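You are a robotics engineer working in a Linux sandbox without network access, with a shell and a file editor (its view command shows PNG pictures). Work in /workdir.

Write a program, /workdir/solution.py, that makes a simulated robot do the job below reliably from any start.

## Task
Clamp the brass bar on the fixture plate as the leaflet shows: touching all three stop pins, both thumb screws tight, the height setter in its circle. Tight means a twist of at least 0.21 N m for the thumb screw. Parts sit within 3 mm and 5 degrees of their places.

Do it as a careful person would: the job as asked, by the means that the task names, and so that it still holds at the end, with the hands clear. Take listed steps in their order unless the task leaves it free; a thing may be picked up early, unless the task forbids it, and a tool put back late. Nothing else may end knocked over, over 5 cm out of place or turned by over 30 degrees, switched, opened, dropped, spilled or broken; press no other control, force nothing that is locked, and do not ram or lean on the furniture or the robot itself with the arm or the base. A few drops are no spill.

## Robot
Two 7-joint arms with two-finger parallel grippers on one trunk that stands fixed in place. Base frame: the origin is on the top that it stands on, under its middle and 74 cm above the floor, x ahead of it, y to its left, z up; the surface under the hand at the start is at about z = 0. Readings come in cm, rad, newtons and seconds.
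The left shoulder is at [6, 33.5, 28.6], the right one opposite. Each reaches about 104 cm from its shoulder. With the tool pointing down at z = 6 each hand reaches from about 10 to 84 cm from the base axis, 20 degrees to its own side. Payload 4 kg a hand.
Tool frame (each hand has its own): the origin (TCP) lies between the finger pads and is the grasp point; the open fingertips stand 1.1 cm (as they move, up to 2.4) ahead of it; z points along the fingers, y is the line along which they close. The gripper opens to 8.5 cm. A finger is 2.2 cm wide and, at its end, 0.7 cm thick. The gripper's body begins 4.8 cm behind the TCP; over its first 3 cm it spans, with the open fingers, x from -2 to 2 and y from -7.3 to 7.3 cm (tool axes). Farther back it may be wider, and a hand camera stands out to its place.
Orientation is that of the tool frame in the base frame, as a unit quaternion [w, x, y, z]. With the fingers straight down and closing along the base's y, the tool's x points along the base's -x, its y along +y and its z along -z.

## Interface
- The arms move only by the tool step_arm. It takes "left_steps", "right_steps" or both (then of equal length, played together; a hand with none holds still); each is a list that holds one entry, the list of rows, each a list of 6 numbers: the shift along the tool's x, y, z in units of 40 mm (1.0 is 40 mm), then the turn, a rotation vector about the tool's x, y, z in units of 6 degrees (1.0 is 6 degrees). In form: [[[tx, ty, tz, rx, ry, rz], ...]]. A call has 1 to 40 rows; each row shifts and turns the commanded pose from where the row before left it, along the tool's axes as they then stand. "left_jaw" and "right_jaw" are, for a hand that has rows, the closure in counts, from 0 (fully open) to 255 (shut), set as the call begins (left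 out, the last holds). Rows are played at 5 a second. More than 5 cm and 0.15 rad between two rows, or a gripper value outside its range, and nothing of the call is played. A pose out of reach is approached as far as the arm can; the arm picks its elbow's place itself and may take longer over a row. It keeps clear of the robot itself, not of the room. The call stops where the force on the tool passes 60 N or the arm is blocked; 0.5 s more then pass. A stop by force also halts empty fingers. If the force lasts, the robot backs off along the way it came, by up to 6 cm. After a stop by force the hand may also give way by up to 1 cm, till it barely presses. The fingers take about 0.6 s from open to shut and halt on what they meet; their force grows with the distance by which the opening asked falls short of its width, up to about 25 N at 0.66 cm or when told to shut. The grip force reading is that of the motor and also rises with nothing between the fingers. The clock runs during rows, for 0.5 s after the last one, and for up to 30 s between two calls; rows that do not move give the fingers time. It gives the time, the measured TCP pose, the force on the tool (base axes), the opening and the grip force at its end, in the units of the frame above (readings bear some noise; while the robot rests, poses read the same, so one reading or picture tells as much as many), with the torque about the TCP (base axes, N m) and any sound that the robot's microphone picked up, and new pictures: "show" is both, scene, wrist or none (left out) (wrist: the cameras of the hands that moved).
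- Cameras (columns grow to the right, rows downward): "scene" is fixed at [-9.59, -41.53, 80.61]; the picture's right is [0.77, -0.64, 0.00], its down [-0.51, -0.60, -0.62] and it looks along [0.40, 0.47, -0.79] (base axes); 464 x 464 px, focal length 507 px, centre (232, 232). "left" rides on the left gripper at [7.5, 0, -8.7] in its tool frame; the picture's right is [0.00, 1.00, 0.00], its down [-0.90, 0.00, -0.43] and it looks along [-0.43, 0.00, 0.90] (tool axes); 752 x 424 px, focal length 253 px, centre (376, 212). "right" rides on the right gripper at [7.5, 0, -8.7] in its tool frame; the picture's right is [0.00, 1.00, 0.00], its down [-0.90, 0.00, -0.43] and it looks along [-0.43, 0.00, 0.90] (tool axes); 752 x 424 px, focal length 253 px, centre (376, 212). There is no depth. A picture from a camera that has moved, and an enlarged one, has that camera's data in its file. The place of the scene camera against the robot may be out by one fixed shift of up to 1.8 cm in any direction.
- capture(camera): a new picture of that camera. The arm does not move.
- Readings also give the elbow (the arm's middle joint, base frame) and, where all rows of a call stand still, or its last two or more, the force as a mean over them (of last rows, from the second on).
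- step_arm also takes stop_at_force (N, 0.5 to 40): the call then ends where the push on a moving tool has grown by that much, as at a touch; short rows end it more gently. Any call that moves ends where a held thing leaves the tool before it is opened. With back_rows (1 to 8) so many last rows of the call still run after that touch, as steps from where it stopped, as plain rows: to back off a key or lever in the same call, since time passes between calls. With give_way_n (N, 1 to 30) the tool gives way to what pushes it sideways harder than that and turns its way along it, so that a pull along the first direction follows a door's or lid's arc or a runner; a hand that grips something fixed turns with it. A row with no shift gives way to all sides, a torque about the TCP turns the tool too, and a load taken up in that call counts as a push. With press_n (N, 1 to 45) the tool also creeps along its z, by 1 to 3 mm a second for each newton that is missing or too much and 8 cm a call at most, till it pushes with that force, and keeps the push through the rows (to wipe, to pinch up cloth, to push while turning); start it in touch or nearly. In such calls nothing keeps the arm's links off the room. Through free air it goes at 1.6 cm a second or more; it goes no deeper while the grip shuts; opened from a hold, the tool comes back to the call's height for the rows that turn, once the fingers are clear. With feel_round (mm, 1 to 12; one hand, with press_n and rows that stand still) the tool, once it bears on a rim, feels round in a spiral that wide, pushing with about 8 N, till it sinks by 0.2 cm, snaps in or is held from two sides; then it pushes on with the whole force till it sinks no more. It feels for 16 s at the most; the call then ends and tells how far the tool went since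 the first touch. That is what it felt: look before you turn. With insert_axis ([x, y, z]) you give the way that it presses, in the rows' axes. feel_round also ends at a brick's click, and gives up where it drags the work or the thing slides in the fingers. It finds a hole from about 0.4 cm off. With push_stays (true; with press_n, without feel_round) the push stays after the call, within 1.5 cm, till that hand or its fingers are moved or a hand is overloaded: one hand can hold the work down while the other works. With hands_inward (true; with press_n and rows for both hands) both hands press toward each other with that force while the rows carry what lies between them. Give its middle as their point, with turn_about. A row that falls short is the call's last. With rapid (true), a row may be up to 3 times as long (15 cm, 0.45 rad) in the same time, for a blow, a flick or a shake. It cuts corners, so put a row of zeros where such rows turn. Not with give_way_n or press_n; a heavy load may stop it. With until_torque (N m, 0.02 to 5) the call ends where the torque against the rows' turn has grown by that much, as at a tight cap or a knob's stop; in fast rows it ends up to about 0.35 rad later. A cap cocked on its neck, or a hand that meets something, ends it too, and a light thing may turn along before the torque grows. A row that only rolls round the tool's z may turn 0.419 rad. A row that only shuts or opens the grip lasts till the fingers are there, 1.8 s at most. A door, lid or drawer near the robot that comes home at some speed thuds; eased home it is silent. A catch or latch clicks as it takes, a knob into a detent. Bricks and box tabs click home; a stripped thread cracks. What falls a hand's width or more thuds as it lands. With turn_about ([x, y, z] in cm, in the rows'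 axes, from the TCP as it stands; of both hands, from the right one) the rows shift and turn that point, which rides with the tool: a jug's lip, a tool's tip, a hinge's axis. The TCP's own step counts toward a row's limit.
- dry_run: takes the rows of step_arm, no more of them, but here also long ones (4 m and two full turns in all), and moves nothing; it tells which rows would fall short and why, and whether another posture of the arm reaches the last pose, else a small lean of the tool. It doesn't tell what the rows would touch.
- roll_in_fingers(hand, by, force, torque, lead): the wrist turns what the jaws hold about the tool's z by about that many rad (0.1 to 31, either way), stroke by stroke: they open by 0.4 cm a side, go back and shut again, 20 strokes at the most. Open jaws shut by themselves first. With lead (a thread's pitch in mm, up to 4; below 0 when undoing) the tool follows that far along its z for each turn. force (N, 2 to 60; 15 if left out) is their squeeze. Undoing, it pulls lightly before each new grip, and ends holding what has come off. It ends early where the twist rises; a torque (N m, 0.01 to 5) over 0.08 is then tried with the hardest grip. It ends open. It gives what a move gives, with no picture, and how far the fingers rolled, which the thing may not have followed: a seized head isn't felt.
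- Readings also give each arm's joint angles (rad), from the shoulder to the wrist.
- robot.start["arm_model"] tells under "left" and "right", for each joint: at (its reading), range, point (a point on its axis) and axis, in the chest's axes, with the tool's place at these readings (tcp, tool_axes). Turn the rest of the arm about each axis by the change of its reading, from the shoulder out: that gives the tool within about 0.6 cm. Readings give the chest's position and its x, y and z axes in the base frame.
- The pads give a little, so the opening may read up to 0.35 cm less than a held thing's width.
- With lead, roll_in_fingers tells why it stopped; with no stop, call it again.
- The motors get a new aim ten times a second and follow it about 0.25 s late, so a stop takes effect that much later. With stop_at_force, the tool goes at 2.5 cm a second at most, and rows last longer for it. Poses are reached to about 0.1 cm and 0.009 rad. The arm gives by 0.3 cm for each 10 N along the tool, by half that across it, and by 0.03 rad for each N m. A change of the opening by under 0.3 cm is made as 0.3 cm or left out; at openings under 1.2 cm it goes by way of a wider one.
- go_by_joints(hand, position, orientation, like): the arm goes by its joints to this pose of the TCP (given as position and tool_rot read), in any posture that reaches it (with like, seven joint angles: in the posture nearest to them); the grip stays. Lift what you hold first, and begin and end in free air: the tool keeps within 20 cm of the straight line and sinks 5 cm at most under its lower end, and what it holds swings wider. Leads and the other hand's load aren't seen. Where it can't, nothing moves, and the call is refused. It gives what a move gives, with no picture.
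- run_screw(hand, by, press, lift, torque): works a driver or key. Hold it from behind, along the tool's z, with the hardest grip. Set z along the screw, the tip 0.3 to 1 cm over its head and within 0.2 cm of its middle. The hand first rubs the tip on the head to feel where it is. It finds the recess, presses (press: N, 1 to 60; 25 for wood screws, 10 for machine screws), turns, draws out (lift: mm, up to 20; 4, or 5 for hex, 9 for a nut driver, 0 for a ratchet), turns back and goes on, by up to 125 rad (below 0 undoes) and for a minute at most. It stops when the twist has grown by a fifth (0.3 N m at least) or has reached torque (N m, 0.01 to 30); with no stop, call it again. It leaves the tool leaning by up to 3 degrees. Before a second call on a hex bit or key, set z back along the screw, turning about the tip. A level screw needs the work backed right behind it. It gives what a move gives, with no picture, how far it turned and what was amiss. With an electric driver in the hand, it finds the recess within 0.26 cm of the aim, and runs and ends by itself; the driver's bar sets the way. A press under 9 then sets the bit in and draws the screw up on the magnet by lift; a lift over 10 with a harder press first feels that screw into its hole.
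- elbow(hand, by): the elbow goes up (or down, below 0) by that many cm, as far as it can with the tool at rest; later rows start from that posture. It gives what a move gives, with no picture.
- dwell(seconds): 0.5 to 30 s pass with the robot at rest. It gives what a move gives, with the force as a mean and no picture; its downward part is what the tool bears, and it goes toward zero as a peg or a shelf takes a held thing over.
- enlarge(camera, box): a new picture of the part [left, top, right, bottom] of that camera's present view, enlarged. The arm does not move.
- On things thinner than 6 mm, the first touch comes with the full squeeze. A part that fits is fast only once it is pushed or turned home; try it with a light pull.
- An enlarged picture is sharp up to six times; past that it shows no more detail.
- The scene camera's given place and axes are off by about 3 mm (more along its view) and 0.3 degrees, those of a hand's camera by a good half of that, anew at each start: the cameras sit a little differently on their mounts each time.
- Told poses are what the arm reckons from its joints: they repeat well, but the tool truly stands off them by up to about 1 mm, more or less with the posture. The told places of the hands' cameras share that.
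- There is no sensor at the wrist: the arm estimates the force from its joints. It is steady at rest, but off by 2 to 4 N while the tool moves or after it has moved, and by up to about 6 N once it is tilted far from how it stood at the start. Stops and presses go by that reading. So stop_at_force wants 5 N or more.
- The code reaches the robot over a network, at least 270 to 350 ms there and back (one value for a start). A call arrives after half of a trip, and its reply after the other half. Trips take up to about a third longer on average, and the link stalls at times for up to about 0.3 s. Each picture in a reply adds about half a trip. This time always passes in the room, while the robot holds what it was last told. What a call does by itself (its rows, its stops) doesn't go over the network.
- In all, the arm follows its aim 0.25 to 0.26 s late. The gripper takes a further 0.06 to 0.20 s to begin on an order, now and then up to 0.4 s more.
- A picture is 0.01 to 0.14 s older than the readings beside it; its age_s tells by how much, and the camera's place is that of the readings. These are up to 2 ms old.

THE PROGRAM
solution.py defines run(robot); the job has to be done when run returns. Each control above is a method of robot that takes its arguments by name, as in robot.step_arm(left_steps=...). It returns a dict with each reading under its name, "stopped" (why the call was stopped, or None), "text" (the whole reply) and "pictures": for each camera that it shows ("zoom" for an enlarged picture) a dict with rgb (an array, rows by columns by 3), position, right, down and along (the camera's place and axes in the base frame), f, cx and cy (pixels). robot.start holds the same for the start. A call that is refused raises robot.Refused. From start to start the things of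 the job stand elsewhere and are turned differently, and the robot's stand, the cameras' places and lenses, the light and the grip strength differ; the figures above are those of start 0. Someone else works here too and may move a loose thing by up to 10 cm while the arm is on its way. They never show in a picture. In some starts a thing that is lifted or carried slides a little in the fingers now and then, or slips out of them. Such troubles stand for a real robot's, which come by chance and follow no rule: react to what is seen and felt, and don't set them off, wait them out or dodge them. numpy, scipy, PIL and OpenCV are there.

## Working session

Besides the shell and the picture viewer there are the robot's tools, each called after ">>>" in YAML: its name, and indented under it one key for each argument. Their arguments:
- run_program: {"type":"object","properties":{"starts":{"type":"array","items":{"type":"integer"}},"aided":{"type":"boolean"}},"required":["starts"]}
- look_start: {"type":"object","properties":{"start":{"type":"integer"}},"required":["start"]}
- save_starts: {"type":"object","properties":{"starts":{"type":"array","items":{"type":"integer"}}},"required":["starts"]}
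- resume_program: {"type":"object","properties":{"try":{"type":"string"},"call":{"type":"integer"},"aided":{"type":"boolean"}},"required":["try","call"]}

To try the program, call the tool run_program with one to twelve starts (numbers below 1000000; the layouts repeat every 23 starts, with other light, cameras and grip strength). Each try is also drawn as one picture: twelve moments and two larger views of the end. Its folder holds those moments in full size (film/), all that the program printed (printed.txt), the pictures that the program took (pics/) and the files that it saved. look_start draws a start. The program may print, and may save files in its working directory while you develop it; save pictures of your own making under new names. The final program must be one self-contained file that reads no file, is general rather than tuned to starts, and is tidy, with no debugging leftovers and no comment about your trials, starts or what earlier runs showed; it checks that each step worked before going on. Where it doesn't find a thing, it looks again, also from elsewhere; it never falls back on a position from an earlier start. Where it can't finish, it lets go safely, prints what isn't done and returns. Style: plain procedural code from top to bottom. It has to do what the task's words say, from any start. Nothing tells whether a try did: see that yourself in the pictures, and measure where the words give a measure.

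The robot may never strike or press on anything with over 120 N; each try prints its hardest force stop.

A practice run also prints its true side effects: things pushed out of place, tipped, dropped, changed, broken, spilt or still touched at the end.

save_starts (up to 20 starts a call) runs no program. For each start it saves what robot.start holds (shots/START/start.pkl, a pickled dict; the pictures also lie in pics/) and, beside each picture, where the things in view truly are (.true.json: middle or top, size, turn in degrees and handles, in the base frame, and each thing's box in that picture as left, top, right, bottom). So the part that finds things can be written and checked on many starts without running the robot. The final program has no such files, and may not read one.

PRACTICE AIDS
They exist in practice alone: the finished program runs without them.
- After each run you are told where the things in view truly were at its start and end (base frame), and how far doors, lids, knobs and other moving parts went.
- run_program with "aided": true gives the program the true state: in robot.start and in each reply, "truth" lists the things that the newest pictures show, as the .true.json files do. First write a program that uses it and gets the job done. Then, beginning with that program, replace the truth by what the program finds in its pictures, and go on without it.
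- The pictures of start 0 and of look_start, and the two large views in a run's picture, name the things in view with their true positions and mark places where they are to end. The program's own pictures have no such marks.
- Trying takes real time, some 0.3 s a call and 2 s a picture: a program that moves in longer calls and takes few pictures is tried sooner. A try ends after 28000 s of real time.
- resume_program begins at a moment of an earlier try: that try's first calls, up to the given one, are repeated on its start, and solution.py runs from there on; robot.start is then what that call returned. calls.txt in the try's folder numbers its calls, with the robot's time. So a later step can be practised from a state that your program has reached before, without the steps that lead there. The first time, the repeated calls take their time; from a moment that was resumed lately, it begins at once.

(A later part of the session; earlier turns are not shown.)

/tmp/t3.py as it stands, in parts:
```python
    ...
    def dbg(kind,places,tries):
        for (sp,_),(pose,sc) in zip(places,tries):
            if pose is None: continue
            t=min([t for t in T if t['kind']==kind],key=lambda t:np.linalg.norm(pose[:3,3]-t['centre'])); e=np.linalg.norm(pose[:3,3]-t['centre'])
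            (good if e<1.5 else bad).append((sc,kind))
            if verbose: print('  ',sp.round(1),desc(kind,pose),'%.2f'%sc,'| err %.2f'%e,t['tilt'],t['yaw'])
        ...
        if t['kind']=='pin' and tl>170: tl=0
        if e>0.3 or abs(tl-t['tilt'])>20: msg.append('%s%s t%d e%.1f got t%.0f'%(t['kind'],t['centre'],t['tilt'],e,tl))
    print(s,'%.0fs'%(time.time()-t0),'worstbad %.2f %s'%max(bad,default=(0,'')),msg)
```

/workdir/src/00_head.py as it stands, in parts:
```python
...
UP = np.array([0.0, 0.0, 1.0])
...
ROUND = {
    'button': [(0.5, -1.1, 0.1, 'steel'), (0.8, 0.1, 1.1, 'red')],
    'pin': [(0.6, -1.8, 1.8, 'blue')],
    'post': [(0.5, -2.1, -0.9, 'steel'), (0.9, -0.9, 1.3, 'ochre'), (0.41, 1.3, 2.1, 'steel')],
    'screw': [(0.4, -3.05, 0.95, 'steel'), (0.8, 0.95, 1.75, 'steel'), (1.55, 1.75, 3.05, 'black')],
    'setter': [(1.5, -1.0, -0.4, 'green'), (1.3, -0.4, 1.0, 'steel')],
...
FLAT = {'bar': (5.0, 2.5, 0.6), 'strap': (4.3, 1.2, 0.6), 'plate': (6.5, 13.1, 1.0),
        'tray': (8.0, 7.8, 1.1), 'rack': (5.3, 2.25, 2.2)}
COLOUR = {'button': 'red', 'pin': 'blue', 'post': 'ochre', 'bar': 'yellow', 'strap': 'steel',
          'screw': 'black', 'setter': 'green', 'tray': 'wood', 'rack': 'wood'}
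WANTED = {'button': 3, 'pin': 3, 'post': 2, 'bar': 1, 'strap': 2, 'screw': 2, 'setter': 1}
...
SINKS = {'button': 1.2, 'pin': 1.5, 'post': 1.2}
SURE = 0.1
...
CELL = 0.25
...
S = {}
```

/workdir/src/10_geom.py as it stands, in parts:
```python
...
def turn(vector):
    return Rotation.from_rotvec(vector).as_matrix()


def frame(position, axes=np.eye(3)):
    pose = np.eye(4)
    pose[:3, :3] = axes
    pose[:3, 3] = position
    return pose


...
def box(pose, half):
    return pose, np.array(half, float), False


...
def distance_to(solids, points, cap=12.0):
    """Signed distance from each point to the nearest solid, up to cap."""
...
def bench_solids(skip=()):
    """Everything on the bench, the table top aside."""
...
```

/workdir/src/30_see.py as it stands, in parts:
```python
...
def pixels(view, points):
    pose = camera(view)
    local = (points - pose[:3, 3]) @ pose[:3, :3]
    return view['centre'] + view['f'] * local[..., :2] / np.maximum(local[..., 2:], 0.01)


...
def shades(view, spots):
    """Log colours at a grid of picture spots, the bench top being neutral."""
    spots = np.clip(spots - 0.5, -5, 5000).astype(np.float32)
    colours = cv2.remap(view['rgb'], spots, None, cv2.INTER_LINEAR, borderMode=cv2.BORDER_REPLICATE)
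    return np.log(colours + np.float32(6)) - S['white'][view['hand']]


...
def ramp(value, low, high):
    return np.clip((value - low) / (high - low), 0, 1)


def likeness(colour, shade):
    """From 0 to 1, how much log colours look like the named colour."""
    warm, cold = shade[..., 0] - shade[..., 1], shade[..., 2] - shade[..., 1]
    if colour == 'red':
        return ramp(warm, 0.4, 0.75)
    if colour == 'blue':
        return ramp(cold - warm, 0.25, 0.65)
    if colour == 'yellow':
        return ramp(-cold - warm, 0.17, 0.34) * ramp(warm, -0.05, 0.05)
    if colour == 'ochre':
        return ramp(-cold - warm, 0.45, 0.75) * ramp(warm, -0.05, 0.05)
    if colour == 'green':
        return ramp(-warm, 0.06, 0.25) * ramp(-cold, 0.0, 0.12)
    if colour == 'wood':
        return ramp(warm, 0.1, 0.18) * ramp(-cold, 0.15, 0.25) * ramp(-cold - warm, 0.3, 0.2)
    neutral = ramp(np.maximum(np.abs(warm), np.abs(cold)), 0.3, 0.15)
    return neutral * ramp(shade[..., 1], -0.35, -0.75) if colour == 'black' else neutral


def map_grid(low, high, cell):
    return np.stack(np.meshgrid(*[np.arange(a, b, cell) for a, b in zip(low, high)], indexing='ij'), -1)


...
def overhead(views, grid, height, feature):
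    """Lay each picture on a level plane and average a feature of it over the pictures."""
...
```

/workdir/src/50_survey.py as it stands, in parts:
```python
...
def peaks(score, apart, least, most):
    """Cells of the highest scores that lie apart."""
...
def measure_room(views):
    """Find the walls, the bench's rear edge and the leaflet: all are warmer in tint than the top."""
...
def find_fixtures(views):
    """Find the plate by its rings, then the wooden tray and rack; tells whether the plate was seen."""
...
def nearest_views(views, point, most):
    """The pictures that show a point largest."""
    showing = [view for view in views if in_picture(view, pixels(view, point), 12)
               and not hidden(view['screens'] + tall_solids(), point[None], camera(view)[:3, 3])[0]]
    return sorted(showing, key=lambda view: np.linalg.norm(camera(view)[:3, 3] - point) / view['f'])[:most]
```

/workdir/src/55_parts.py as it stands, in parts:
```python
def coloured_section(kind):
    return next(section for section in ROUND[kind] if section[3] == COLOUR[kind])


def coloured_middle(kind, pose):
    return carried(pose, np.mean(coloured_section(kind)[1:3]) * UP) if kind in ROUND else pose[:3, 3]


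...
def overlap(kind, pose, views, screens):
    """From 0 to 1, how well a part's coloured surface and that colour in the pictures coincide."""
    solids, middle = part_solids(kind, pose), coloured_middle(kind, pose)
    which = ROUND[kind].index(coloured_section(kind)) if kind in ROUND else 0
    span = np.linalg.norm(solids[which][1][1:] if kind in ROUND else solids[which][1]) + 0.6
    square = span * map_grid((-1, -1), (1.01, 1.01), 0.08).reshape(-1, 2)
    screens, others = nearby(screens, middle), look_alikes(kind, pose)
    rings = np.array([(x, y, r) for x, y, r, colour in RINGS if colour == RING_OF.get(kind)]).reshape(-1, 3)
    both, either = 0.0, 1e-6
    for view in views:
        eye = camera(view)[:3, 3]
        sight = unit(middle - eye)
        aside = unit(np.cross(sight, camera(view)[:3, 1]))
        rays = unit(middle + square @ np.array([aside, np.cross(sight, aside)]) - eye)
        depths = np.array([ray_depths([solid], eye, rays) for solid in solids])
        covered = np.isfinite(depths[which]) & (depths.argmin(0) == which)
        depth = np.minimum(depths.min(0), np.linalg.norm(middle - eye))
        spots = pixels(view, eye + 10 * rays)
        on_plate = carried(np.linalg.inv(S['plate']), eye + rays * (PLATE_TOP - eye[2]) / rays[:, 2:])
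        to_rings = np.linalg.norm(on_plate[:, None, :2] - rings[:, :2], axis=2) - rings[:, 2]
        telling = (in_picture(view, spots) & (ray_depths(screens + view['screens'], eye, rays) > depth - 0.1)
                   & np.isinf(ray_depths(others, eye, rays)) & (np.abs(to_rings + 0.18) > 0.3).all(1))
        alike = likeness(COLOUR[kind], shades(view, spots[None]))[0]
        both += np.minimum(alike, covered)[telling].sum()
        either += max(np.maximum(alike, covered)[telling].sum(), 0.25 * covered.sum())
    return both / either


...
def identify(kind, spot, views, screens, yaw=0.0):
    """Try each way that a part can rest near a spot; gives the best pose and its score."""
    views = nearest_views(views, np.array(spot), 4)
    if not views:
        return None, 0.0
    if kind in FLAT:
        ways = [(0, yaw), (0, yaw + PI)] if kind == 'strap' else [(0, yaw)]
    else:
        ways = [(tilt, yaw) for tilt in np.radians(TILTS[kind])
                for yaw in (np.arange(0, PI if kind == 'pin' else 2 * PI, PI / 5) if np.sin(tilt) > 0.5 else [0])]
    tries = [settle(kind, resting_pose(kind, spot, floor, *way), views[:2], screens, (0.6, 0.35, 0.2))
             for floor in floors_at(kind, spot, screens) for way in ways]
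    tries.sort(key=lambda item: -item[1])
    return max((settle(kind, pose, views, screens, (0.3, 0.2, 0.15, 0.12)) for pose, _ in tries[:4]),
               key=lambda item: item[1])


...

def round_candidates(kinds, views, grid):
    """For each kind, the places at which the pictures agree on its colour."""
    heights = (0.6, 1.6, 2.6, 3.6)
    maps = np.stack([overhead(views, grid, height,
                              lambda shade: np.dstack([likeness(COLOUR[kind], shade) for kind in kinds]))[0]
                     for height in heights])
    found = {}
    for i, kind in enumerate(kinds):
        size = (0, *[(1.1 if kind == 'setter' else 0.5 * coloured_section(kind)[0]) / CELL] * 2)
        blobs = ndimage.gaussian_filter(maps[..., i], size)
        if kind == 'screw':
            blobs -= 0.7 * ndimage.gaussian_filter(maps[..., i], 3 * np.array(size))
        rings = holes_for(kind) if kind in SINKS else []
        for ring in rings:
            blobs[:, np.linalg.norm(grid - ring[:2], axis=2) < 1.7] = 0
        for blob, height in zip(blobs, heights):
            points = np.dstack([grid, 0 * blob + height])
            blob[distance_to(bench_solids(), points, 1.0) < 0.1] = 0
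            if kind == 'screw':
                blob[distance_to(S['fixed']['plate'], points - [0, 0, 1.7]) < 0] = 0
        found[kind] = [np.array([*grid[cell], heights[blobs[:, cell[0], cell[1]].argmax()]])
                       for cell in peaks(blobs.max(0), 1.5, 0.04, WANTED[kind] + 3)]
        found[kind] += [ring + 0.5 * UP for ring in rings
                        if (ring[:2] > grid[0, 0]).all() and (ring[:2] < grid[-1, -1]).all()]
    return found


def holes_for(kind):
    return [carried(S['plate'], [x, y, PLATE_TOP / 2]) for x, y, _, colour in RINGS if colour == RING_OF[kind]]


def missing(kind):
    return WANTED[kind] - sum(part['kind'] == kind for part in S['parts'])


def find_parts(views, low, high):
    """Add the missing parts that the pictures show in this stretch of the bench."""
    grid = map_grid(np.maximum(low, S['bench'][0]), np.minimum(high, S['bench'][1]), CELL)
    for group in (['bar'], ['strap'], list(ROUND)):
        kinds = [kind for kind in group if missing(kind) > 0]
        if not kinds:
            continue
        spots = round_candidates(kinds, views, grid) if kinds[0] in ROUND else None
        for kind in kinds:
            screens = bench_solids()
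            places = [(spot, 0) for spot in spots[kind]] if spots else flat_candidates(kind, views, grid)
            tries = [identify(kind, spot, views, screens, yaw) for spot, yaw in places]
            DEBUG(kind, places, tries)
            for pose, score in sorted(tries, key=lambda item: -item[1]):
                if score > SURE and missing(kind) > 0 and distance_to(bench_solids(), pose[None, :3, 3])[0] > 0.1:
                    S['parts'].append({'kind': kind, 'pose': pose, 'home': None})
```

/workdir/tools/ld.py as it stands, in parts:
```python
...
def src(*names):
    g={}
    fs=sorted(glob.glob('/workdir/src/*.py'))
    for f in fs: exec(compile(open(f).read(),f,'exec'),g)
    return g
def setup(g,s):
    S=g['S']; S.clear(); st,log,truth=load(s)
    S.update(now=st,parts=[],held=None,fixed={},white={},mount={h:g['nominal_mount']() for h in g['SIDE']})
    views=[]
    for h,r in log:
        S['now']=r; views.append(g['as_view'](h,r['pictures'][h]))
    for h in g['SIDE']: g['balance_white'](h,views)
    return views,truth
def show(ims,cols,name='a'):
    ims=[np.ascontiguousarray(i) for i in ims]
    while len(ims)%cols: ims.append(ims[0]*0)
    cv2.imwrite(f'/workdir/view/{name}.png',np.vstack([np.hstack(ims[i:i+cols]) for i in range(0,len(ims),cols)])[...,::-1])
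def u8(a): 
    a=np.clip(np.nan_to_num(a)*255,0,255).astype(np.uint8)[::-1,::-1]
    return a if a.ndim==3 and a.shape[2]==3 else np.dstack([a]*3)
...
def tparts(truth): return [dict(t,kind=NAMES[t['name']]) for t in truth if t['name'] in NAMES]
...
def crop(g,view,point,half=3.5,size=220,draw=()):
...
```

View /workdir/view/a.png

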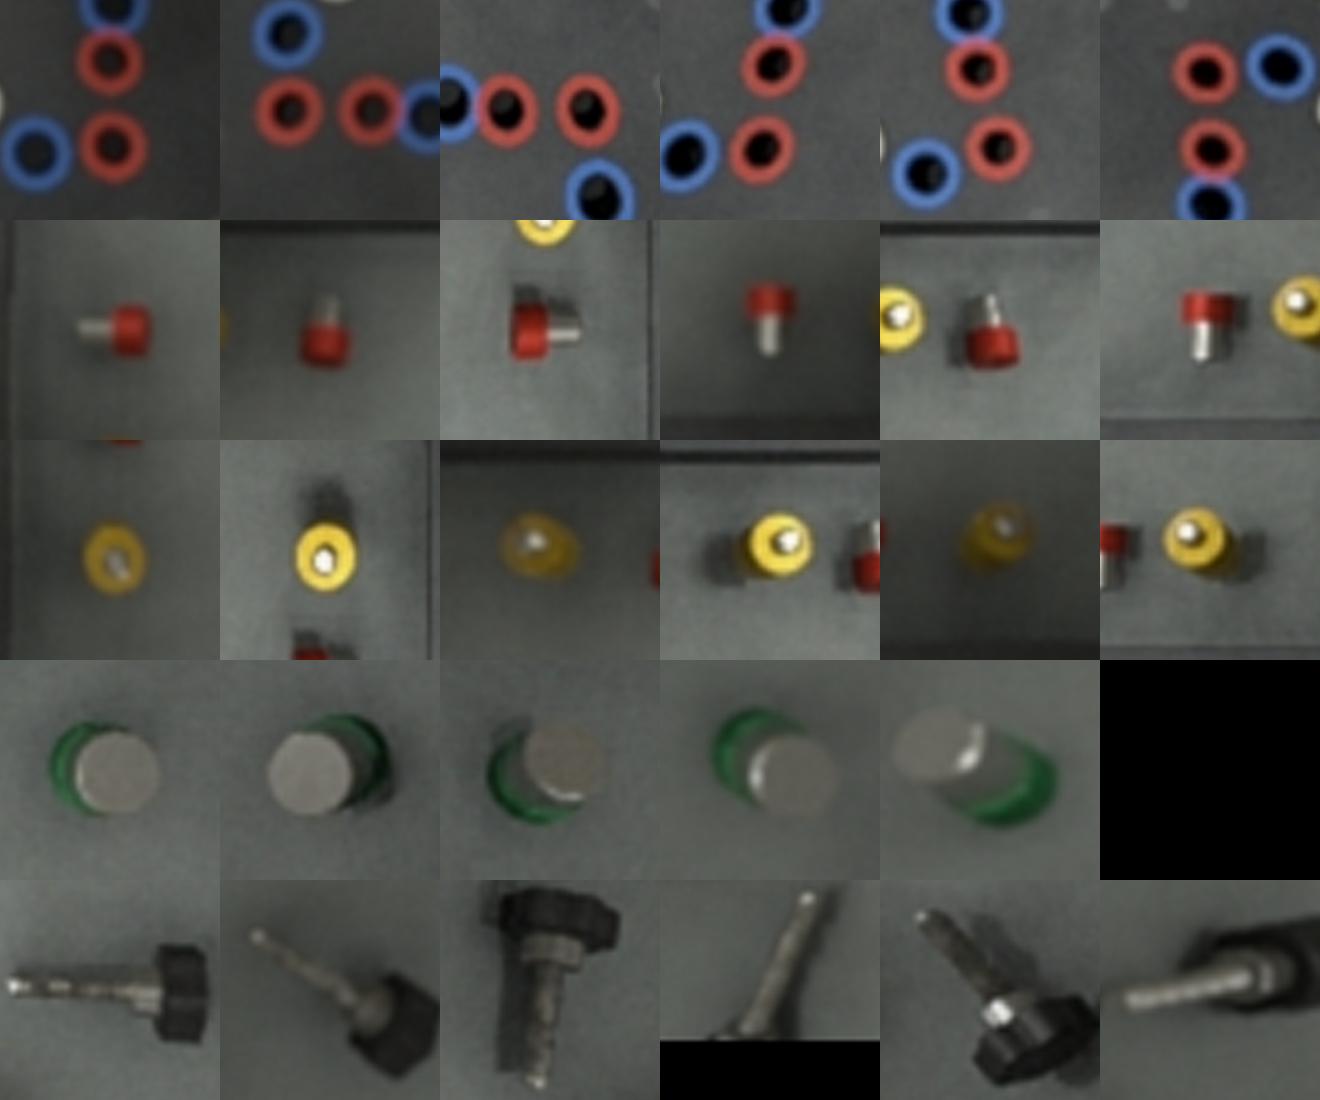

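```bash
cd /workdir; python3 - <<'E'
p='/workdir/src/55_parts.py'; t=open(p).read()
t=t.replace("& (np.abs(to_rings + 0.18) > 0.3).all(1))","& (np.abs(to_rings + 0.18) > 0.2 + blur).all(1))")
t=t.replace("        telling = (","        blur = 2.0 * np.linalg.norm(middle - eye) / view['f']\n        telling = (")
open(p,'w').write(t)
E
python3 - <<'E'
p='/tmp/t3.py'; t=open(p).read()
t=t.replace("(good if e<1.5 else bad).append((sc,kind))","(good if e<(1.5 if kind!='strap' else 4) else bad).append((sc,kind,t['centre']))")
t=t.replace("if e>0.3 or","if e>0.45 or")
t=t.replace("'worstbad %.2f %s'%max(bad,default=(0,''))","' '.join('%s %.2f/%.2f'%(k[:3],min(max([x[0] for x in good if x[2]==t['centre']],default=0) for t in T if t['kind']==k),max([x[0] for x in bad if x[1]==k],default=0)) for k in WANTED)")
open(p,'w').write(t)
E
export OMP_NUM_THREADS=1 OPENBLAS_NUM_THREADS=1; (python3 /tmp/t3.py 0 1 2 3 4 5 6 7 8 9 10 11 > /tmp/o1 2>&1 & python3 /tmp/t3.py 12 13 14 15 16 17 18 19 20 21 22 > /tmp/o2 2>&1; wait); cat /tmp/o1 /tmp/o2
```

```text
0 17s but 0.31/0.05 pin 0.34/0.05 pos 0.16/0.01 bar 0.38/0.00 str 0.44/0.12 scr 0.22/0.09 set 0.12/0.01 []
1 16s but 0.38/0.09 pin 0.33/0.12 pos 0.21/0.02 bar 0.31/0.00 str 0.41/0.10 scr 0.19/0.05 set 0.07/0.01 ['setter[41.5, -10.6, 1.0] t0 e99.0 got t0', 'screw[28.2, -27.9, 1.6] t90 e0.5 got t90']
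2 15s but 0.50/0.03 pin 0.48/0.06 pos 0.20/0.01 bar 0.43/0.00 str 0.44/0.10 scr 0.23/0.08 set 0.06/0.01 ['setter[55.9, -15.4, 1.0] t0 e99.0 got t0', 'screw[38.2, -40.1, 1.6] t90 e0.7 got t76']
3 16s but 0.47/0.03 pin 0.48/0.10 pos 0.18/0.04 bar 0.37/0.00 str 0.45/0.09 scr 0.27/0.05 set 0.16/0.01 []
4 15s but 0.37/0.04 pin 0.38/0.06 pos 0.18/0.01 bar 0.47/0.00 str 0.38/0.10 scr 0.00/0.08 set 0.04/0.01 ['setter[41.3, -24.8, 1.0] t0 e99.0 got t0', 'screw[40.4, -13.0, 1.1] t76 e33.7 got t90']
5 15s but 0.42/0.06 pin 0.31/0.10 pos 0.11/0.02 bar 0.45/0.00 str 0.38/0.12 scr 0.00/0.06 set 0.03/0.01 ['setter[25.7, -24.5, 1.0] t0 e99.0 got t0', 'screw[16.1, -26.9, 1.6] t90 e0.7 got t76', 'screw[42.7, 9.3, 1.6] t90 e45.2 got t76']
6 13s but 0.20/0.05 pin 0.43/0.06 pos 0.23/0.01 bar 0.26/0.00 str 0.42/0.10 scr 0.00/0.07 set 0.13/0.01 ['setter[11.2, -26.2, 1.0] t0 e0.5 got t0', 'screw[5.3, -18.2, 1.6] t90 e99.0 got t0', 'screw[40.2, -42.3, 1.6] t90 e99.0 got t0']
7 13s but 0.48/0.05 pin 0.53/0.10 pos 0.23/0.01 bar 0.45/0.00 str 0.43/0.12 scr 0.27/0.08 set 0.03/0.01 ['setter[14.3, -36.3, 1.0] t0 e99.0 got t0']
8 14s but 0.27/0.03 pin 0.57/0.05 pos 0.25/0.00 bar 0.44/0.00 str 0.41/0.11 scr 0.14/0.07 set 0.04/0.01 ['setter[12.3, -10.1, 1.0] t0 e99.0 got t0']
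9 13s but 0.43/0.03 pin 0.48/0.02 pos 0.18/0.03 bar 0.36/0.00 str 0.42/0.14 scr 0.00/0.08 set 0.12/0.01 ['post[24.2, -14.0, 2.9] t0 e1.1 got t180', 'screw[8.6, -13.6, 1.6] t90 e42.0 got t90']
10 15s but 0.33/0.06 pin 0.40/0.31 pos 0.09/0.04 bar 0.40/0.00 str 0.43/0.11 scr 0.15/0.05 set 0.01/0.01 ['post[32.6, 50.6, 2.1] t0 e34.2 got t0', 'setter[29.8, -16.7, 1.0] t0 e99.0 got t0', 'screw[39.8, -3.3, 1.6] t90 e0.5 got t90']
11 15s but 0.51/0.04 pin 0.44/0.08 pos 0.22/0.03 bar 0.38/0.00 str 0.43/0.10 scr 0.18/0.00 set 0.09/0.01 ['setter[38.1, -25.8, 1.0] t0 e99.0 got t0']
12 16s but 0.49/0.03 pin 0.52/0.14 pos 0.22/0.01 bar 0.45/0.00 str 0.47/0.22 scr 0.23/0.07 set 0.16/0.01 []
13 15s but 0.50/0.02 pin 0.43/0.04 pos 0.28/0.02 bar 0.47/0.00 str 0.44/0.11 scr 0.26/0.00 set 0.03/0.01 ['setter[38.2, -28.3, 1.0] t0 e99.0 got t0', 'screw[22.5, -25.2, 1.6] t90 e0.8 got t76']
14 16s but 0.32/0.12 pin 0.49/0.18 pos 0.21/0.01 bar 0.39/0.00 str 0.39/0.23 scr 0.13/0.00 set 0.07/0.02 ['setter[25.7, -58.9, 1.0] t0 e99.0 got t0']
15 15s but 0.47/0.03 pin 0.43/0.10 pos 0.20/0.05 bar 0.52/0.00 str 0.45/0.11 scr 0.00/0.09 set 0.13/0.01 ['screw[38.7, -34.6, 1.6] t90 e0.6 got t90', 'screw[37.3, -54.3, 1.6] t90 e19.2 got t90']
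16 16s but 0.44/0.04 pin 0.42/0.07 pos 0.18/0.03 bar 0.41/0.00 str 0.43/0.12 scr 0.00/0.07 set 0.06/0.01 ['post[42.8, -12.1, 0.9] t90 e0.6 got t90', 'setter[25.4, -24.8, 1.0] t0 e99.0 got t0', 'screw[53.2, -29.4, 1.6] t90 e12.8 got t90']
17 15s but 0.45/0.06 pin 0.49/0.18 pos 0.22/0.01 bar 0.53/0.00 str 0.48/0.00 scr 0.17/0.11 set 0.22/0.01 ['screw[7.7, -21.3, 1.6] t90 e1.1 got t76']
18 14s but 0.34/0.02 pin 0.47/0.04 pos 0.20/0.06 bar 0.39/0.00 str 0.44/0.10 scr 0.00/0.11 set 0.19/0.02 ['screw[38.3, -15.8, 1.6] t90 e20.3 got t90']
19 15s but 0.53/0.04 pin 0.47/0.05 pos 0.28/0.01 bar 0.37/0.00 str 0.42/0.11 scr 0.00/0.08 set 0.04/0.01 ['pin[18.6, -5.6, 1.8] t0 e0.5 got t0', 'setter[55.1, -32.6, 1.0] t0 e99.0 got t0', 'screw[22.9, -25.3, 1.6] t90 e10.9 got t90']
20 14s but 0.28/0.07 pin 0.26/0.09 pos 0.12/0.01 bar 0.40/0.00 str 0.40/0.11 scr 0.00/0.08 set 0.04/0.01 ['setter[19.5, -24.5, 1.0] t0 e99.0 got t0', 'screw[49.8, -29.0, 1.6] t90 e0.6 got t76', 'screw[14.1, 6.7, 1.6] t90 e50.9 got t76']
21 13s but 0.00/0.07 pin 0.30/0.10 pos 0.14/0.03 bar 0.37/0.00 str 0.41/0.14 scr 0.00/0.10 set 0.20/0.01 ['button[40.3, 12.0, 1.1] t180 e13.9 got t0', 'screw[32.0, -9.3, 1.6] t90 e15.3 got t90', 'screw[47.0, -12.1, 1.6] t90 e0.5 got t90']
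22 15s but 0.46/0.03 pin 0.48/0.10 pos 0.21/0.03 bar 0.39/0.00 str 0.42/0.07 scr 0.24/0.05 set 0.02/0.00 ['pin[38.4, -13.7, 1.8] t0 e0.5 got t0', 'setter[29.9, -24.0, 1.0] t0 e99.0 got t0', 'screw[21.4, -31.5, 1.6] t90 e0.5 got t90', 'screw[45.9, -30.8, 1.6] t90 e0.5 got t90']
```

```bash
cd /workdir; python3 - <<'E'
p='/workdir/src/55_parts.py'; t=open(p).read()
a=t.index("def round_candidates("); b=t.index("def holes_for(")
t=t[:a]+'''def dark_patches(shade):
    """Where a map is dark and grey, shadows and things wider than a knob aside."""
    light = shade[..., 1]
    around = cv2.morphologyEx(light, cv2.MORPH_CLOSE, cv2.getStructuringElement(cv2.MORPH_ELLIPSE, (21, 21)))
    return ramp(around - light, 0.3, 0.8) * likeness('steel', shade)


def round_candidates(kind, views, grid):
    """The places at which the pictures agree on a part's colour."""
    heights = {'screw': (1.5, 3.7), 'setter': (0.3, 2.0)}.get(kind, (0.8, 1.8, 3.4))
    radius = coloured_section(kind)[0]
    off = np.linalg.norm(map_grid((-2, -2), (2.01, 2.01), CELL), axis=2)
    kernel = np.exp(-((off - radius) / 0.35) ** 2 if kind == 'setter' else -(off / radius / 0.7) ** 2)
    feature = dark_patches if kind == 'screw' else lambda shade: likeness(COLOUR[kind], shade)
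    blobs = np.stack([cv2.filter2D(overhead(views, grid, height, feature)[0][..., 0], -1, kernel / kernel.sum())
                      for height in heights])
    rings = holes_for(kind) if kind in SINKS else []
    for ring in rings:
        blobs[:, np.linalg.norm(grid - ring[:2], axis=2) < 1.7] = 0
    for blob, height in zip(blobs, heights):
        blob[distance_to(bench_solids(), np.dstack([grid, 0 * blob + height]), 1.0) < 0.3] = 0
    spots = [np.array([*grid[cell], heights[blobs[:, cell[0], cell[1]].argmax()]])
             for cell in peaks(blobs.max(0), 2 * radius, 0.04, missing(kind) + 3)]
    spots += [ring + 0.5 * UP for ring in rings if (ring[:2] > grid[0, 0]).all() and (ring[:2] < grid[-1, -1]).all()]
    return [(spot, 0.0) for spot in spots]


'''+t[b:]
a=t.index("    for group in (['bar']")
t=t[:a]+'''    for kind in ('bar', 'strap', 'setter', 'post', 'button', 'pin', 'screw'):
        if missing(kind) == 0:
            continue
        screens = bench_solids()
        places = (round_candidates if kind in ROUND else flat_candidates)(kind, views, grid)
        tries = [identify(kind, spot, views, screens, yaw) for spot, yaw in places]
        DEBUG(kind, places, tries)
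        for pose, score in sorted(tries, key=lambda item: -item[1]):
            if score > SURE and missing(kind) > 0 and distance_to(bench_solids(), pose[None, :3, 3])[0] > 0.1:
                S['parts'].append({'kind': kind, 'pose': pose, 'home': None})


'''
open(p,'w').write(t)
E
export OMP_NUM_THREADS=1 OPENBLAS_NUM_THREADS=1; (python3 /tmp/t3.py 0 1 2 3 4 5 6 7 8 9 10 11 > /tmp/o1 2>&1 & python3 /tmp/t3.py 12 13 14 15 16 17 18 19 20 21 22 > /tmp/o2 2>&1; wait); cat /tmp/o1 /tmp/o2
```

```text
0 21s but 0.31/0.03 pin 0.35/0.05 pos 0.16/0.01 bar 0.38/0.00 str 0.44/0.12 scr 0.00/0.23 set 0.21/0.01 ['screw[37.6, -6.1, 1.6] t90 e4.8 got t90', 'screw[8.3, -9.8, 1.6] t90 e0.5 got t76']
1 22s but 0.38/0.09 pin 0.33/0.12 pos 0.21/0.02 bar 0.31/0.00 str 0.41/0.10 scr 0.24/0.00 set 0.14/0.01 []
2 22s but 0.50/0.03 pin 0.48/0.11 pos 0.21/0.01 bar 0.43/0.00 str 0.44/0.10 scr 0.22/0.08 set 0.24/0.01 ['screw[38.2, -40.1, 1.6] t90 e0.7 got t76']
3 21s but 0.47/0.03 pin 0.48/0.12 pos 0.18/0.04 bar 0.37/0.00 str 0.45/0.09 scr 0.00/0.00 set 0.20/0.00 ['screw[14.7, -16.7, 1.6] t90 e16.8 got t90']
4 21s but 0.37/0.04 pin 0.39/0.11 pos 0.18/0.01 bar 0.47/0.00 str 0.38/0.10 scr 0.08/0.00 set 0.20/0.01 ['screw[40.4, -13.0, 1.1] t76 e33.7 got t90']
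5 20s but 0.42/0.06 pin 0.30/0.16 pos 0.11/0.02 bar 0.45/0.00 str 0.38/0.12 scr 0.13/0.00 set 0.19/0.01 ['screw[16.1, -26.9, 1.6] t90 e0.7 got t76']
6 19s but 0.04/0.05 pin 0.43/0.15 pos 0.23/0.01 bar 0.26/0.00 str 0.42/0.10 scr 0.10/0.00 set 0.24/0.01 ['button[28.3, 36.4, 1.1] t180 e14.3 got t0', 'screw[40.2, -42.3, 1.6] t90 e42.4 got t90']
7 20s but 0.48/0.05 pin 0.50/0.14 pos 0.23/0.01 bar 0.45/0.00 str 0.43/0.12 scr 0.27/0.07 set 0.20/0.01 []
8 20s but 0.27/0.03 pin 0.57/0.07 pos 0.25/0.01 bar 0.44/0.00 str 0.41/0.11 scr 0.00/0.11 set 0.20/0.00 ['screw[32.4, -32.4, 1.6] t90 e3.4 got t90']
9 20s but 0.43/0.03 pin 0.48/0.13 pos 0.18/0.00 bar 0.36/0.00 str 0.42/0.14 scr 0.19/0.00 set 0.30/0.02 ['post[24.2, -14.0, 2.9] t0 e1.1 got t180', 'screw[8.6, -13.6, 1.6] t90 e0.6 got t76']
10 21s but 0.33/0.02 pin 0.40/0.04 pos 0.13/0.02 bar 0.40/0.00 str 0.43/0.11 scr 0.14/0.00 set 0.14/0.00 []
11 19s but 0.51/0.02 pin 0.44/0.07 pos 0.22/0.02 bar 0.38/0.00 str 0.43/0.10 scr 0.23/0.00 set 0.18/0.01 ['screw[15.6, -36.2, 1.6] t90 e0.5 got t90']
12 22s but 0.49/0.05 pin 0.52/0.16 pos 0.22/0.02 bar 0.45/0.00 str 0.47/0.22 scr 0.23/0.00 set 0.20/0.00 ['screw[12.7, -14.6, 1.6] t90 e0.5 got t76']
13 22s but 0.50/0.02 pin 0.43/0.07 pos 0.29/0.01 bar 0.47/0.00 str 0.44/0.11 scr 0.24/0.00 set 0.19/0.01 ['screw[22.5, -25.2, 1.6] t90 e0.7 got t76']
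14 22s but 0.34/0.12 pin 0.49/0.18 pos 0.21/0.00 bar 0.39/0.00 str 0.39/0.23 scr 0.12/0.00 set 0.24/0.02 ['screw[34.1, -63.0, 1.6] t90 e0.6 got t76']
15 21s but 0.47/0.04 pin 0.43/0.10 pos 0.20/0.06 bar 0.52/0.00 str 0.45/0.11 scr 0.00/0.23 set 0.19/0.01 ['screw[38.7, -34.6, 1.6] t90 e4.6 got t90', 'screw[37.3, -54.3, 1.6] t90 e22.2 got t90']
16 21s but 0.44/0.04 pin 0.42/0.08 pos 0.17/0.01 bar 0.41/0.00 str 0.43/0.12 scr 0.00/0.00 set 0.14/0.01 ['screw[53.2, -29.4, 1.6] t90 e13.0 got t90']
17 21s but 0.37/0.02 pin 0.49/0.15 pos 0.22/0.03 bar 0.53/0.00 str 0.48/0.00 scr 0.22/0.00 set 0.24/0.00 ['screw[7.7, -21.3, 1.6] t90 e0.8 got t76']
18 21s but 0.34/0.02 pin 0.47/0.06 pos 0.20/0.03 bar 0.39/0.00 str 0.44/0.10 scr 0.24/0.00 set 0.22/0.01 []
19 22s but 0.53/0.04 pin 0.47/0.05 pos 0.28/0.01 bar 0.37/0.00 str 0.42/0.11 scr 0.11/0.00 set 0.25/0.01 ['pin[18.6, -5.6, 1.8] t0 e0.5 got t0']
20 21s but 0.28/0.07 pin 0.24/0.09 pos 0.14/0.02 bar 0.40/0.00 str 0.40/0.11 scr 0.14/0.14 set 0.17/0.01 ['screw[49.8, -29.0, 1.6] t90 e0.6 got t76', 'screw[14.1, 6.7, 1.6] t90 e0.5 got t90']
21 21s but 0.00/0.07 pin 0.30/0.10 pos 0.14/0.03 bar 0.37/0.00 str 0.41/0.14 scr 0.00/0.00 set 0.22/0.01 ['button[40.3, 12.0, 1.1] t180 e13.9 got t0', 'screw[32.0, -9.3, 1.6] t90 e15.3 got t90']
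22 22s but 0.47/0.04 pin 0.48/0.07 pos 0.21/0.03 bar 0.39/0.00 str 0.42/0.07 scr 0.24/0.00 set 0.13/0.00 ['pin[38.4, -13.7, 1.8] t0 e0.5 got t0', 'screw[21.4, -31.5, 1.6] t90 e0.5 got t90']
```

```bash
cd /workdir; cat > /tmp/t4.py <<'E'
import sys,time; sys.path.insert(0,'/workdir/tools')
from ld import *
g=src(); globals().update(g)
ims=[]
for s,kind,p in ((3,'screw',(14.7,-16.7)),(16,'screw',(53.2,-29.4)),(21,'screw',(32,-9.3)),(15,'screw',(38.7,-34.6)),(21,'button',(40.3,12.0))):
    views,truth=setup(g,s); measure_room(views); find_fixtures(views)
    t=min(tparts(truth),key=lambda t:np.linalg.norm(np.array(t['centre'][:2])-p))
    pose=frame(t['centre'],turn(np.radians(t['yaw']+180)*UP)@turn([0,np.radians(t['tilt']),0]))
    vs=nearest_views(views,np.array(t['centre']),5)
    ims+=[crop(g,v,t['centre'],4.5,draw=[(kind,pose)]) for v in vs]+[np.zeros((220,220,3),np.uint8)]*(5-len(vs))
    grid=map_grid(np.array(p)-11,np.array(p)+11,CELL)
    m=overhead(views,grid,1.5,dark_patches if kind=='screw' else lambda sh:likeness('red',sh))[0][...,0]
    ims.append(cv2.resize(u8(m),(220,220)))
    print(s,overlap(kind,pose,vs[:4],bench_solids()),fit(kind,pose,vs[:4],[1e-4]*6,(0.12,))[1],[round(float(shades(v,pixels(v,coloured_middle(kind,pose))[None,None])[0,0,1]),2) for v in vs])
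show(ims,6)
E
python3 /tmp/t4.py
```

```text
3 0.57803655 0.45431265654754255 [-0.74, -0.61, -0.13, -0.81, -1.08]
16 0.5994236734143836 0.3630749470860965 [-0.65, -0.43, -1.21, -0.2, -1.01]
21 0.5867712 0.44507125107890605 [-0.11, -0.72, -0.79, -0.67, -0.89]
15 0.56300646 0.41921009720332425 [-0.7, -1.12, -0.87, -1.36, -0.93]
21 0.26364186 0.410200023387915 [0.5, 0.28, -0.57, -0.68, -0.57]
```

View /workdir/view/a.png

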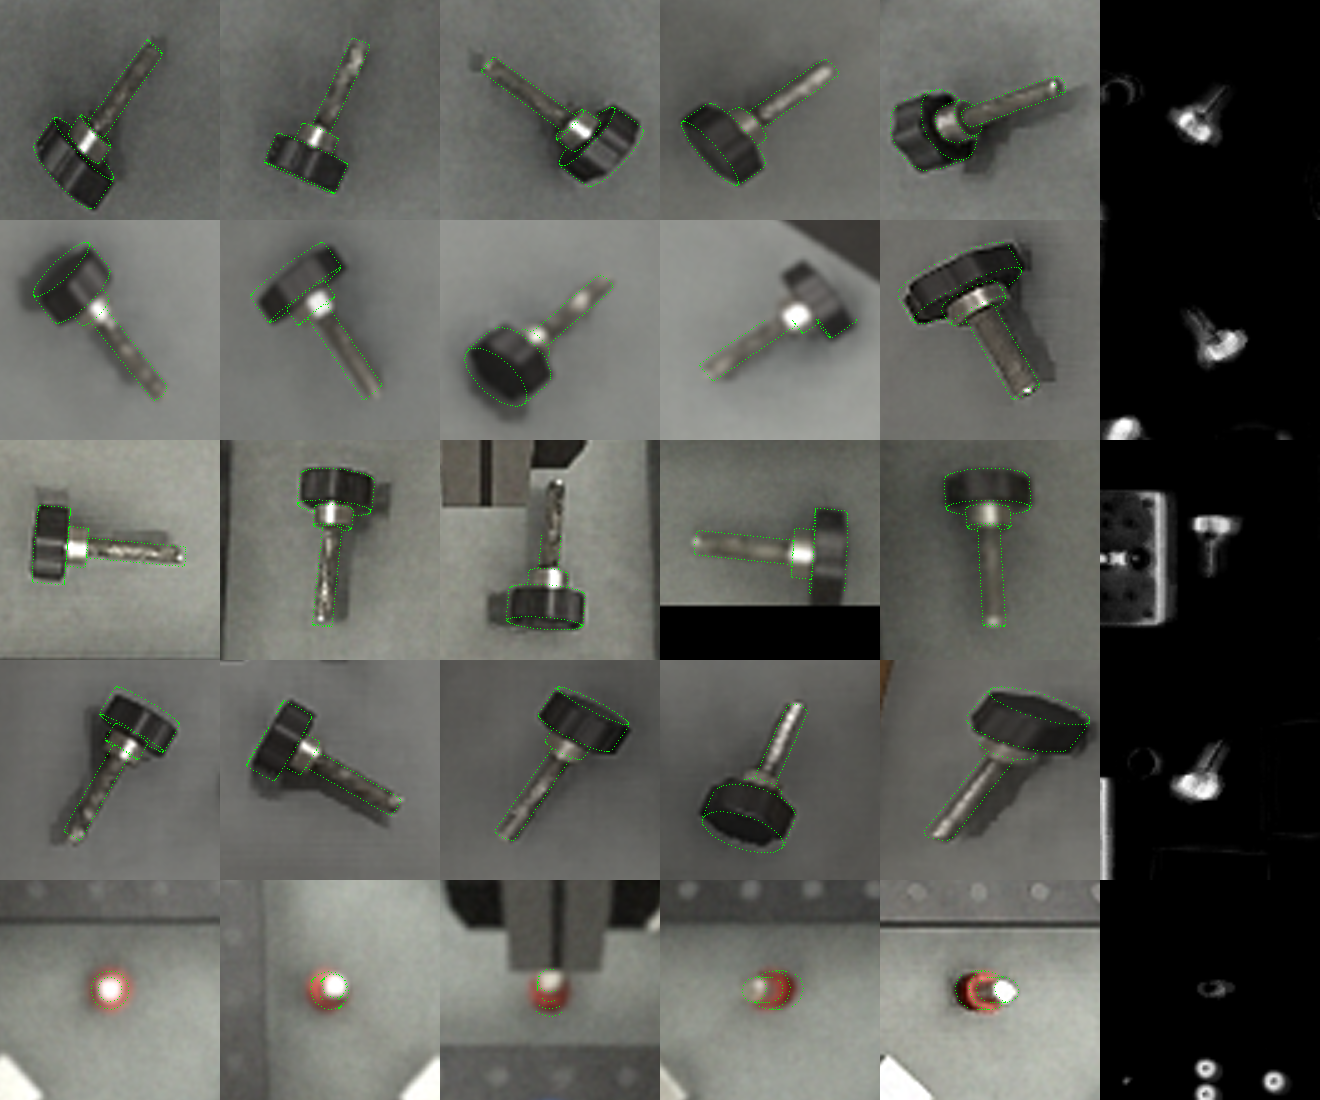

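```bash
cd /workdir; python3 - <<'E'
p='/workdir/src/55_parts.py'; t=open(p).read()
t=t.replace('''    spots = [np.array([*grid[cell], heights''','''    if kind == 'screw':
        footprint = [box(S['plate'], (*FLAT['plate'][:2], 50))]
        blobs[1, np.abs(distance_to(footprint, np.dstack([grid, 0 * blobs[0]]))) < 2.0] = 0
        blobs[0, distance_to(footprint, np.dstack([grid, 0 * blobs[0]])) < 1.0] = 0
    spots = [np.array([*grid[cell], heights''')
t=t.replace("(0.3, 0.2, 0.15, 0.12)) for pose","(0.5, 0.4, 0.3, 0.2, 0.15, 0.12)) for pose")
open(p,'w').write(t)
p='/workdir/src/30_see.py'; t=open(p).read()
t=t.replace("return ramp(warm, 0.4, 0.75)","return ramp(warm + np.minimum(cold, 0), 0.17, 0.55)")
open(p,'w').write(t)
E
export OMP_NUM_THREADS=1 OPENBLAS_NUM_THREADS=1; (python3 /tmp/t3.py 0 1 2 3 4 5 6 7 8 9 10 11 > /tmp/o1 2>&1 & python3 /tmp/t3.py 12 13 14 15 16 17 18 19 20 21 22 > /tmp/o2 2>&1; wait); cat /tmp/o1 /tmp/o2 | sed 's/bar [^ ]* //'
```

```text
0 21s but 0.35/0.07 pin 0.35/0.05 pos 0.16/0.02 str 0.44/0.12 scr 0.00/0.23 set 0.21/0.01 ['button[35.8, 4.4, 0.7] t75 e0.8 got t0', 'screw[37.6, -6.1, 1.6] t90 e4.8 got t90', 'screw[8.3, -9.8, 1.6] t90 e0.5 got t76']
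1 22s but 0.44/0.10 pin 0.38/0.09 pos 0.22/0.01 str 0.45/0.11 scr 0.26/0.00 set 0.16/0.01 []
2 18s but 0.50/0.07 pin 0.49/0.12 pos 0.21/0.01 str 0.44/0.08 scr 0.23/0.08 set 0.24/0.01 ['screw[38.2, -40.1, 1.6] t90 e0.7 got t76']
3 20s but 0.51/0.08 pin 0.48/0.13 pos 0.18/0.01 str 0.44/0.09 scr 0.00/0.00 set 0.20/0.00 ['screw[14.7, -16.7, 1.6] t90 e16.8 got t90']
4 22s but 0.48/0.05 pin 0.39/0.11 pos 0.18/0.01 str 0.43/0.13 scr 0.09/0.00 set 0.22/0.01 ['screw[40.4, -13.0, 1.1] t76 e33.6 got t90']
5 19s but 0.43/0.12 pin 0.31/0.12 pos 0.11/0.01 str 0.37/0.11 scr 0.14/0.00 set 0.18/0.01 ['screw[16.1, -26.9, 1.6] t90 e0.7 got t76']
6 21s but 0.31/0.05 pin 0.42/0.16 pos 0.23/0.01 str 0.43/0.11 scr 0.00/0.12 set 0.23/0.01 ['screw[40.2, -42.3, 1.6] t90 e4.6 got t90']
7 22s but 0.50/0.07 pin 0.51/0.14 pos 0.22/0.01 str 0.43/0.12 scr 0.28/0.00 set 0.21/0.01 []
8 22s but 0.32/0.06 pin 0.56/0.10 pos 0.24/0.01 str 0.41/0.11 scr 0.14/0.00 set 0.20/0.01 []
9 18s but 0.46/0.04 pin 0.44/0.13 pos 0.17/0.01 str 0.42/0.13 scr 0.19/0.00 set 0.30/0.02 ['post[24.2, -14.0, 2.9] t0 e1.1 got t180', 'screw[8.6, -13.6, 1.6] t90 e0.5 got t76']
10 20s but 0.44/0.06 pin 0.39/0.04 pos 0.13/0.02 str 0.43/0.10 scr 0.14/0.00 set 0.14/0.00 []
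11 21s but 0.49/0.04 pin 0.43/0.06 pos 0.22/0.02 str 0.43/0.10 scr 0.25/0.00 set 0.18/0.01 []
12 22s but 0.55/0.04 pin 0.51/0.16 pos 0.22/0.02 str 0.47/0.22 scr 0.23/0.00 set 0.20/0.00 []
13 22s but 0.51/0.05 pin 0.43/0.08 pos 0.29/0.01 str 0.44/0.08 scr 0.26/0.00 set 0.19/0.01 ['screw[22.5, -25.2, 1.6] t90 e0.7 got t76']
14 18s but 0.29/0.11 pin 0.38/0.09 pos 0.16/0.02 str 0.33/0.23 scr 0.12/0.00 set 0.16/0.02 ['screw[34.1, -63.0, 1.6] t90 e0.5 got t76']
15 20s but 0.47/0.06 pin 0.43/0.10 pos 0.20/0.06 str 0.45/0.10 scr 0.00/0.23 set 0.18/0.01 ['screw[38.7, -34.6, 1.6] t90 e4.6 got t90', 'screw[37.3, -54.3, 1.6] t90 e22.3 got t90']
16 22s but 0.49/0.07 pin 0.43/0.08 pos 0.17/0.03 str 0.42/0.11 scr 0.00/0.00 set 0.13/0.01 ['screw[53.2, -29.4, 1.6] t90 e13.0 got t90']
17 20s but 0.41/0.06 pin 0.50/0.19 pos 0.22/0.03 str 0.48/0.00 scr 0.00/0.22 set 0.25/0.00 ['screw[7.7, -21.3, 1.6] t90 e4.8 got t90']
18 22s but 0.41/0.04 pin 0.46/0.07 pos 0.20/0.03 str 0.44/0.10 scr 0.24/0.00 set 0.22/0.01 []
19 22s but 0.49/0.03 pin 0.48/0.05 pos 0.28/0.01 str 0.42/0.12 scr 0.15/0.00 set 0.25/0.01 []
20 22s but 0.34/0.13 pin 0.24/0.09 pos 0.14/0.02 str 0.40/0.10 scr 0.17/0.13 set 0.17/0.01 ['screw[49.8, -29.0, 1.6] t90 e0.6 got t76', 'screw[14.1, 6.7, 1.6] t90 e0.5 got t90']
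21 19s but 0.26/0.10 pin 0.31/0.09 pos 0.14/0.03 str 0.41/0.12 scr 0.00/0.00 set 0.23/0.01 ['screw[32.0, -9.3, 1.6] t90 e15.2 got t90']
22 21s but 0.46/0.07 pin 0.48/0.09 pos 0.21/0.03 str 0.42/0.07 scr 0.25/0.00 set 0.14/0.00 ['pin[38.4, -13.7, 1.8] t0 e0.5 got t0']
```

```bash
cd /workdir; python3 /tmp/t3.py 3 16 | grep -E "screw"; python3 /tmp/t3.py 15 9 | grep -E "screw|post\(2[34]"
```

```text
   [ 30.2 -10.8   1.5] screw(31.0,-12.9,1.5) t90 y-67 0.34 | err 0.21 90 -64.0
   [50.2  5.   3.7] screw(50.4,5.0,4.0) t180 y135 0.00 | err 26.27 90 -64.0
   [50.2  1.8  3.7] screw(49.5,4.1,2.5) t90 y105 0.00 | err 24.90 90 -64.0
   [50.2 -1.5  3.7] screw(49.6,-3.6,2.1) t76 y-104 0.00 | err 20.59 90 -64.0
   [50.2 24.8  3.7] screw(48.2,24.7,2.1) t76 y-179 0.00 | err 41.21 90 -64.0
3 20s but 0.51/0.08 pin 0.48/0.13 pos 0.18/0.01 bar 0.37/0.00 str 0.44/0.09 scr 0.00/0.00 set 0.20/0.00 ['screw[14.7, -16.7, 1.6] t90 e16.8 got t90']
   [ 42.8 -20.5   1.5] screw(42.0,-22.8,1.5) t90 y-105 0.22 | err 0.13 90 -107.0
   [51.   0.   3.7] screw(48.9,-0.0,2.1) t76 y-178 0.00 | err 23.94 90 -107.0
   [51.  19.   3.7] screw(48.8,19.0,2.1) t76 y-174 0.00 | err 42.45 90 -107.0
   [51.  -7.8  3.7] screw(48.9,-7.7,2.1) t76 y-180 0.00 | err 16.74 90 -107.0
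   [50.8 -3.2  3.7] screw(48.3,-3.3,1.1) t76 y-179 0.00 | err 20.65 90 -107.0
16 20s but 0.49/0.07 pin 0.43/0.08 pos 0.17/0.03 bar 0.41/0.00 str 0.42/0.11 scr 0.00/0.00 set 0.13/0.01 ['screw[53.2, -29.4, 1.6] t90 e13.0 got t90']
   [ 52.5 -23.8   3.7] screw(50.6,-23.6,1.1) t76 y-180 0.00 | err 16.21 90 -30.0
   [ 52.5 -31.5   3.7] screw(52.0,-33.8,1.1) t76 y-108 0.00 | err 13.31 90 -30.0
   [ 36.8 -33.8   1.5] screw(34.7,-32.2,1.5) t90 y151 0.23 | err 4.64 90 -30.0
   [ 52.2 -27.    3.7] screw(50.0,-27.0,1.1) t76 y-179 0.00 | err 13.63 90 -30.0
   [52.8 -4.   3.7] screw(50.5,-4.1,2.1) t76 y-178 0.00 | err 32.74 90 -30.0
15 20s but 0.47/0.06 pin 0.43/0.10 pos 0.20/0.06 bar 0.52/0.00 str 0.45/0.10 scr 0.00/0.23 set 0.18/0.01 ['screw[38.7, -34.6, 1.6] t90 e4.6 got t90', 'screw[37.3, -54.3, 1.6] t90 e22.3 got t90']
   [ 24.2 -14.    3.4] post(24.2,-14.0,4.0) t180 y48 0.17 | err 1.10 0 40.0
   [23.2 23.   3.4] post(23.3,23.2,0.9) t90 y66 0.00 | err 1.94 0 -123.0
   [ 20.  -51.8   1.5] screw(21.9,-53.4,1.5) t90 y-41 0.28 | err 0.28 90 -46.0
   [  6.  -14.    1.5] screw(8.4,-13.8,1.1) t76 y-2 0.19 | err 0.54 90 5.0
   [ 42.2 -20.5   3.7] screw(40.3,-20.5,2.1) t76 y177 0.00 | err 32.42 90 5.0
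   [44.   4.   3.7] screw(44.8,6.2,2.6) t90 y66 0.00 | err 41.31 90 5.0
   [ 42.5 -17.2   3.7] screw(40.5,-17.2,2.1) t76 y178 0.00 | err 32.12 90 5.0
9 20s but 0.46/0.04 pin 0.44/0.13 pos 0.17/0.01 bar 0.36/0.00 str 0.42/0.13 scr 0.19/0.00 set 0.30/0.02 ['post[24.2, -14.0, 2.9] t0 e1.1 got t180', 'screw[8.6, -13.6, 1.6] t90 e0.5 got t76']
```

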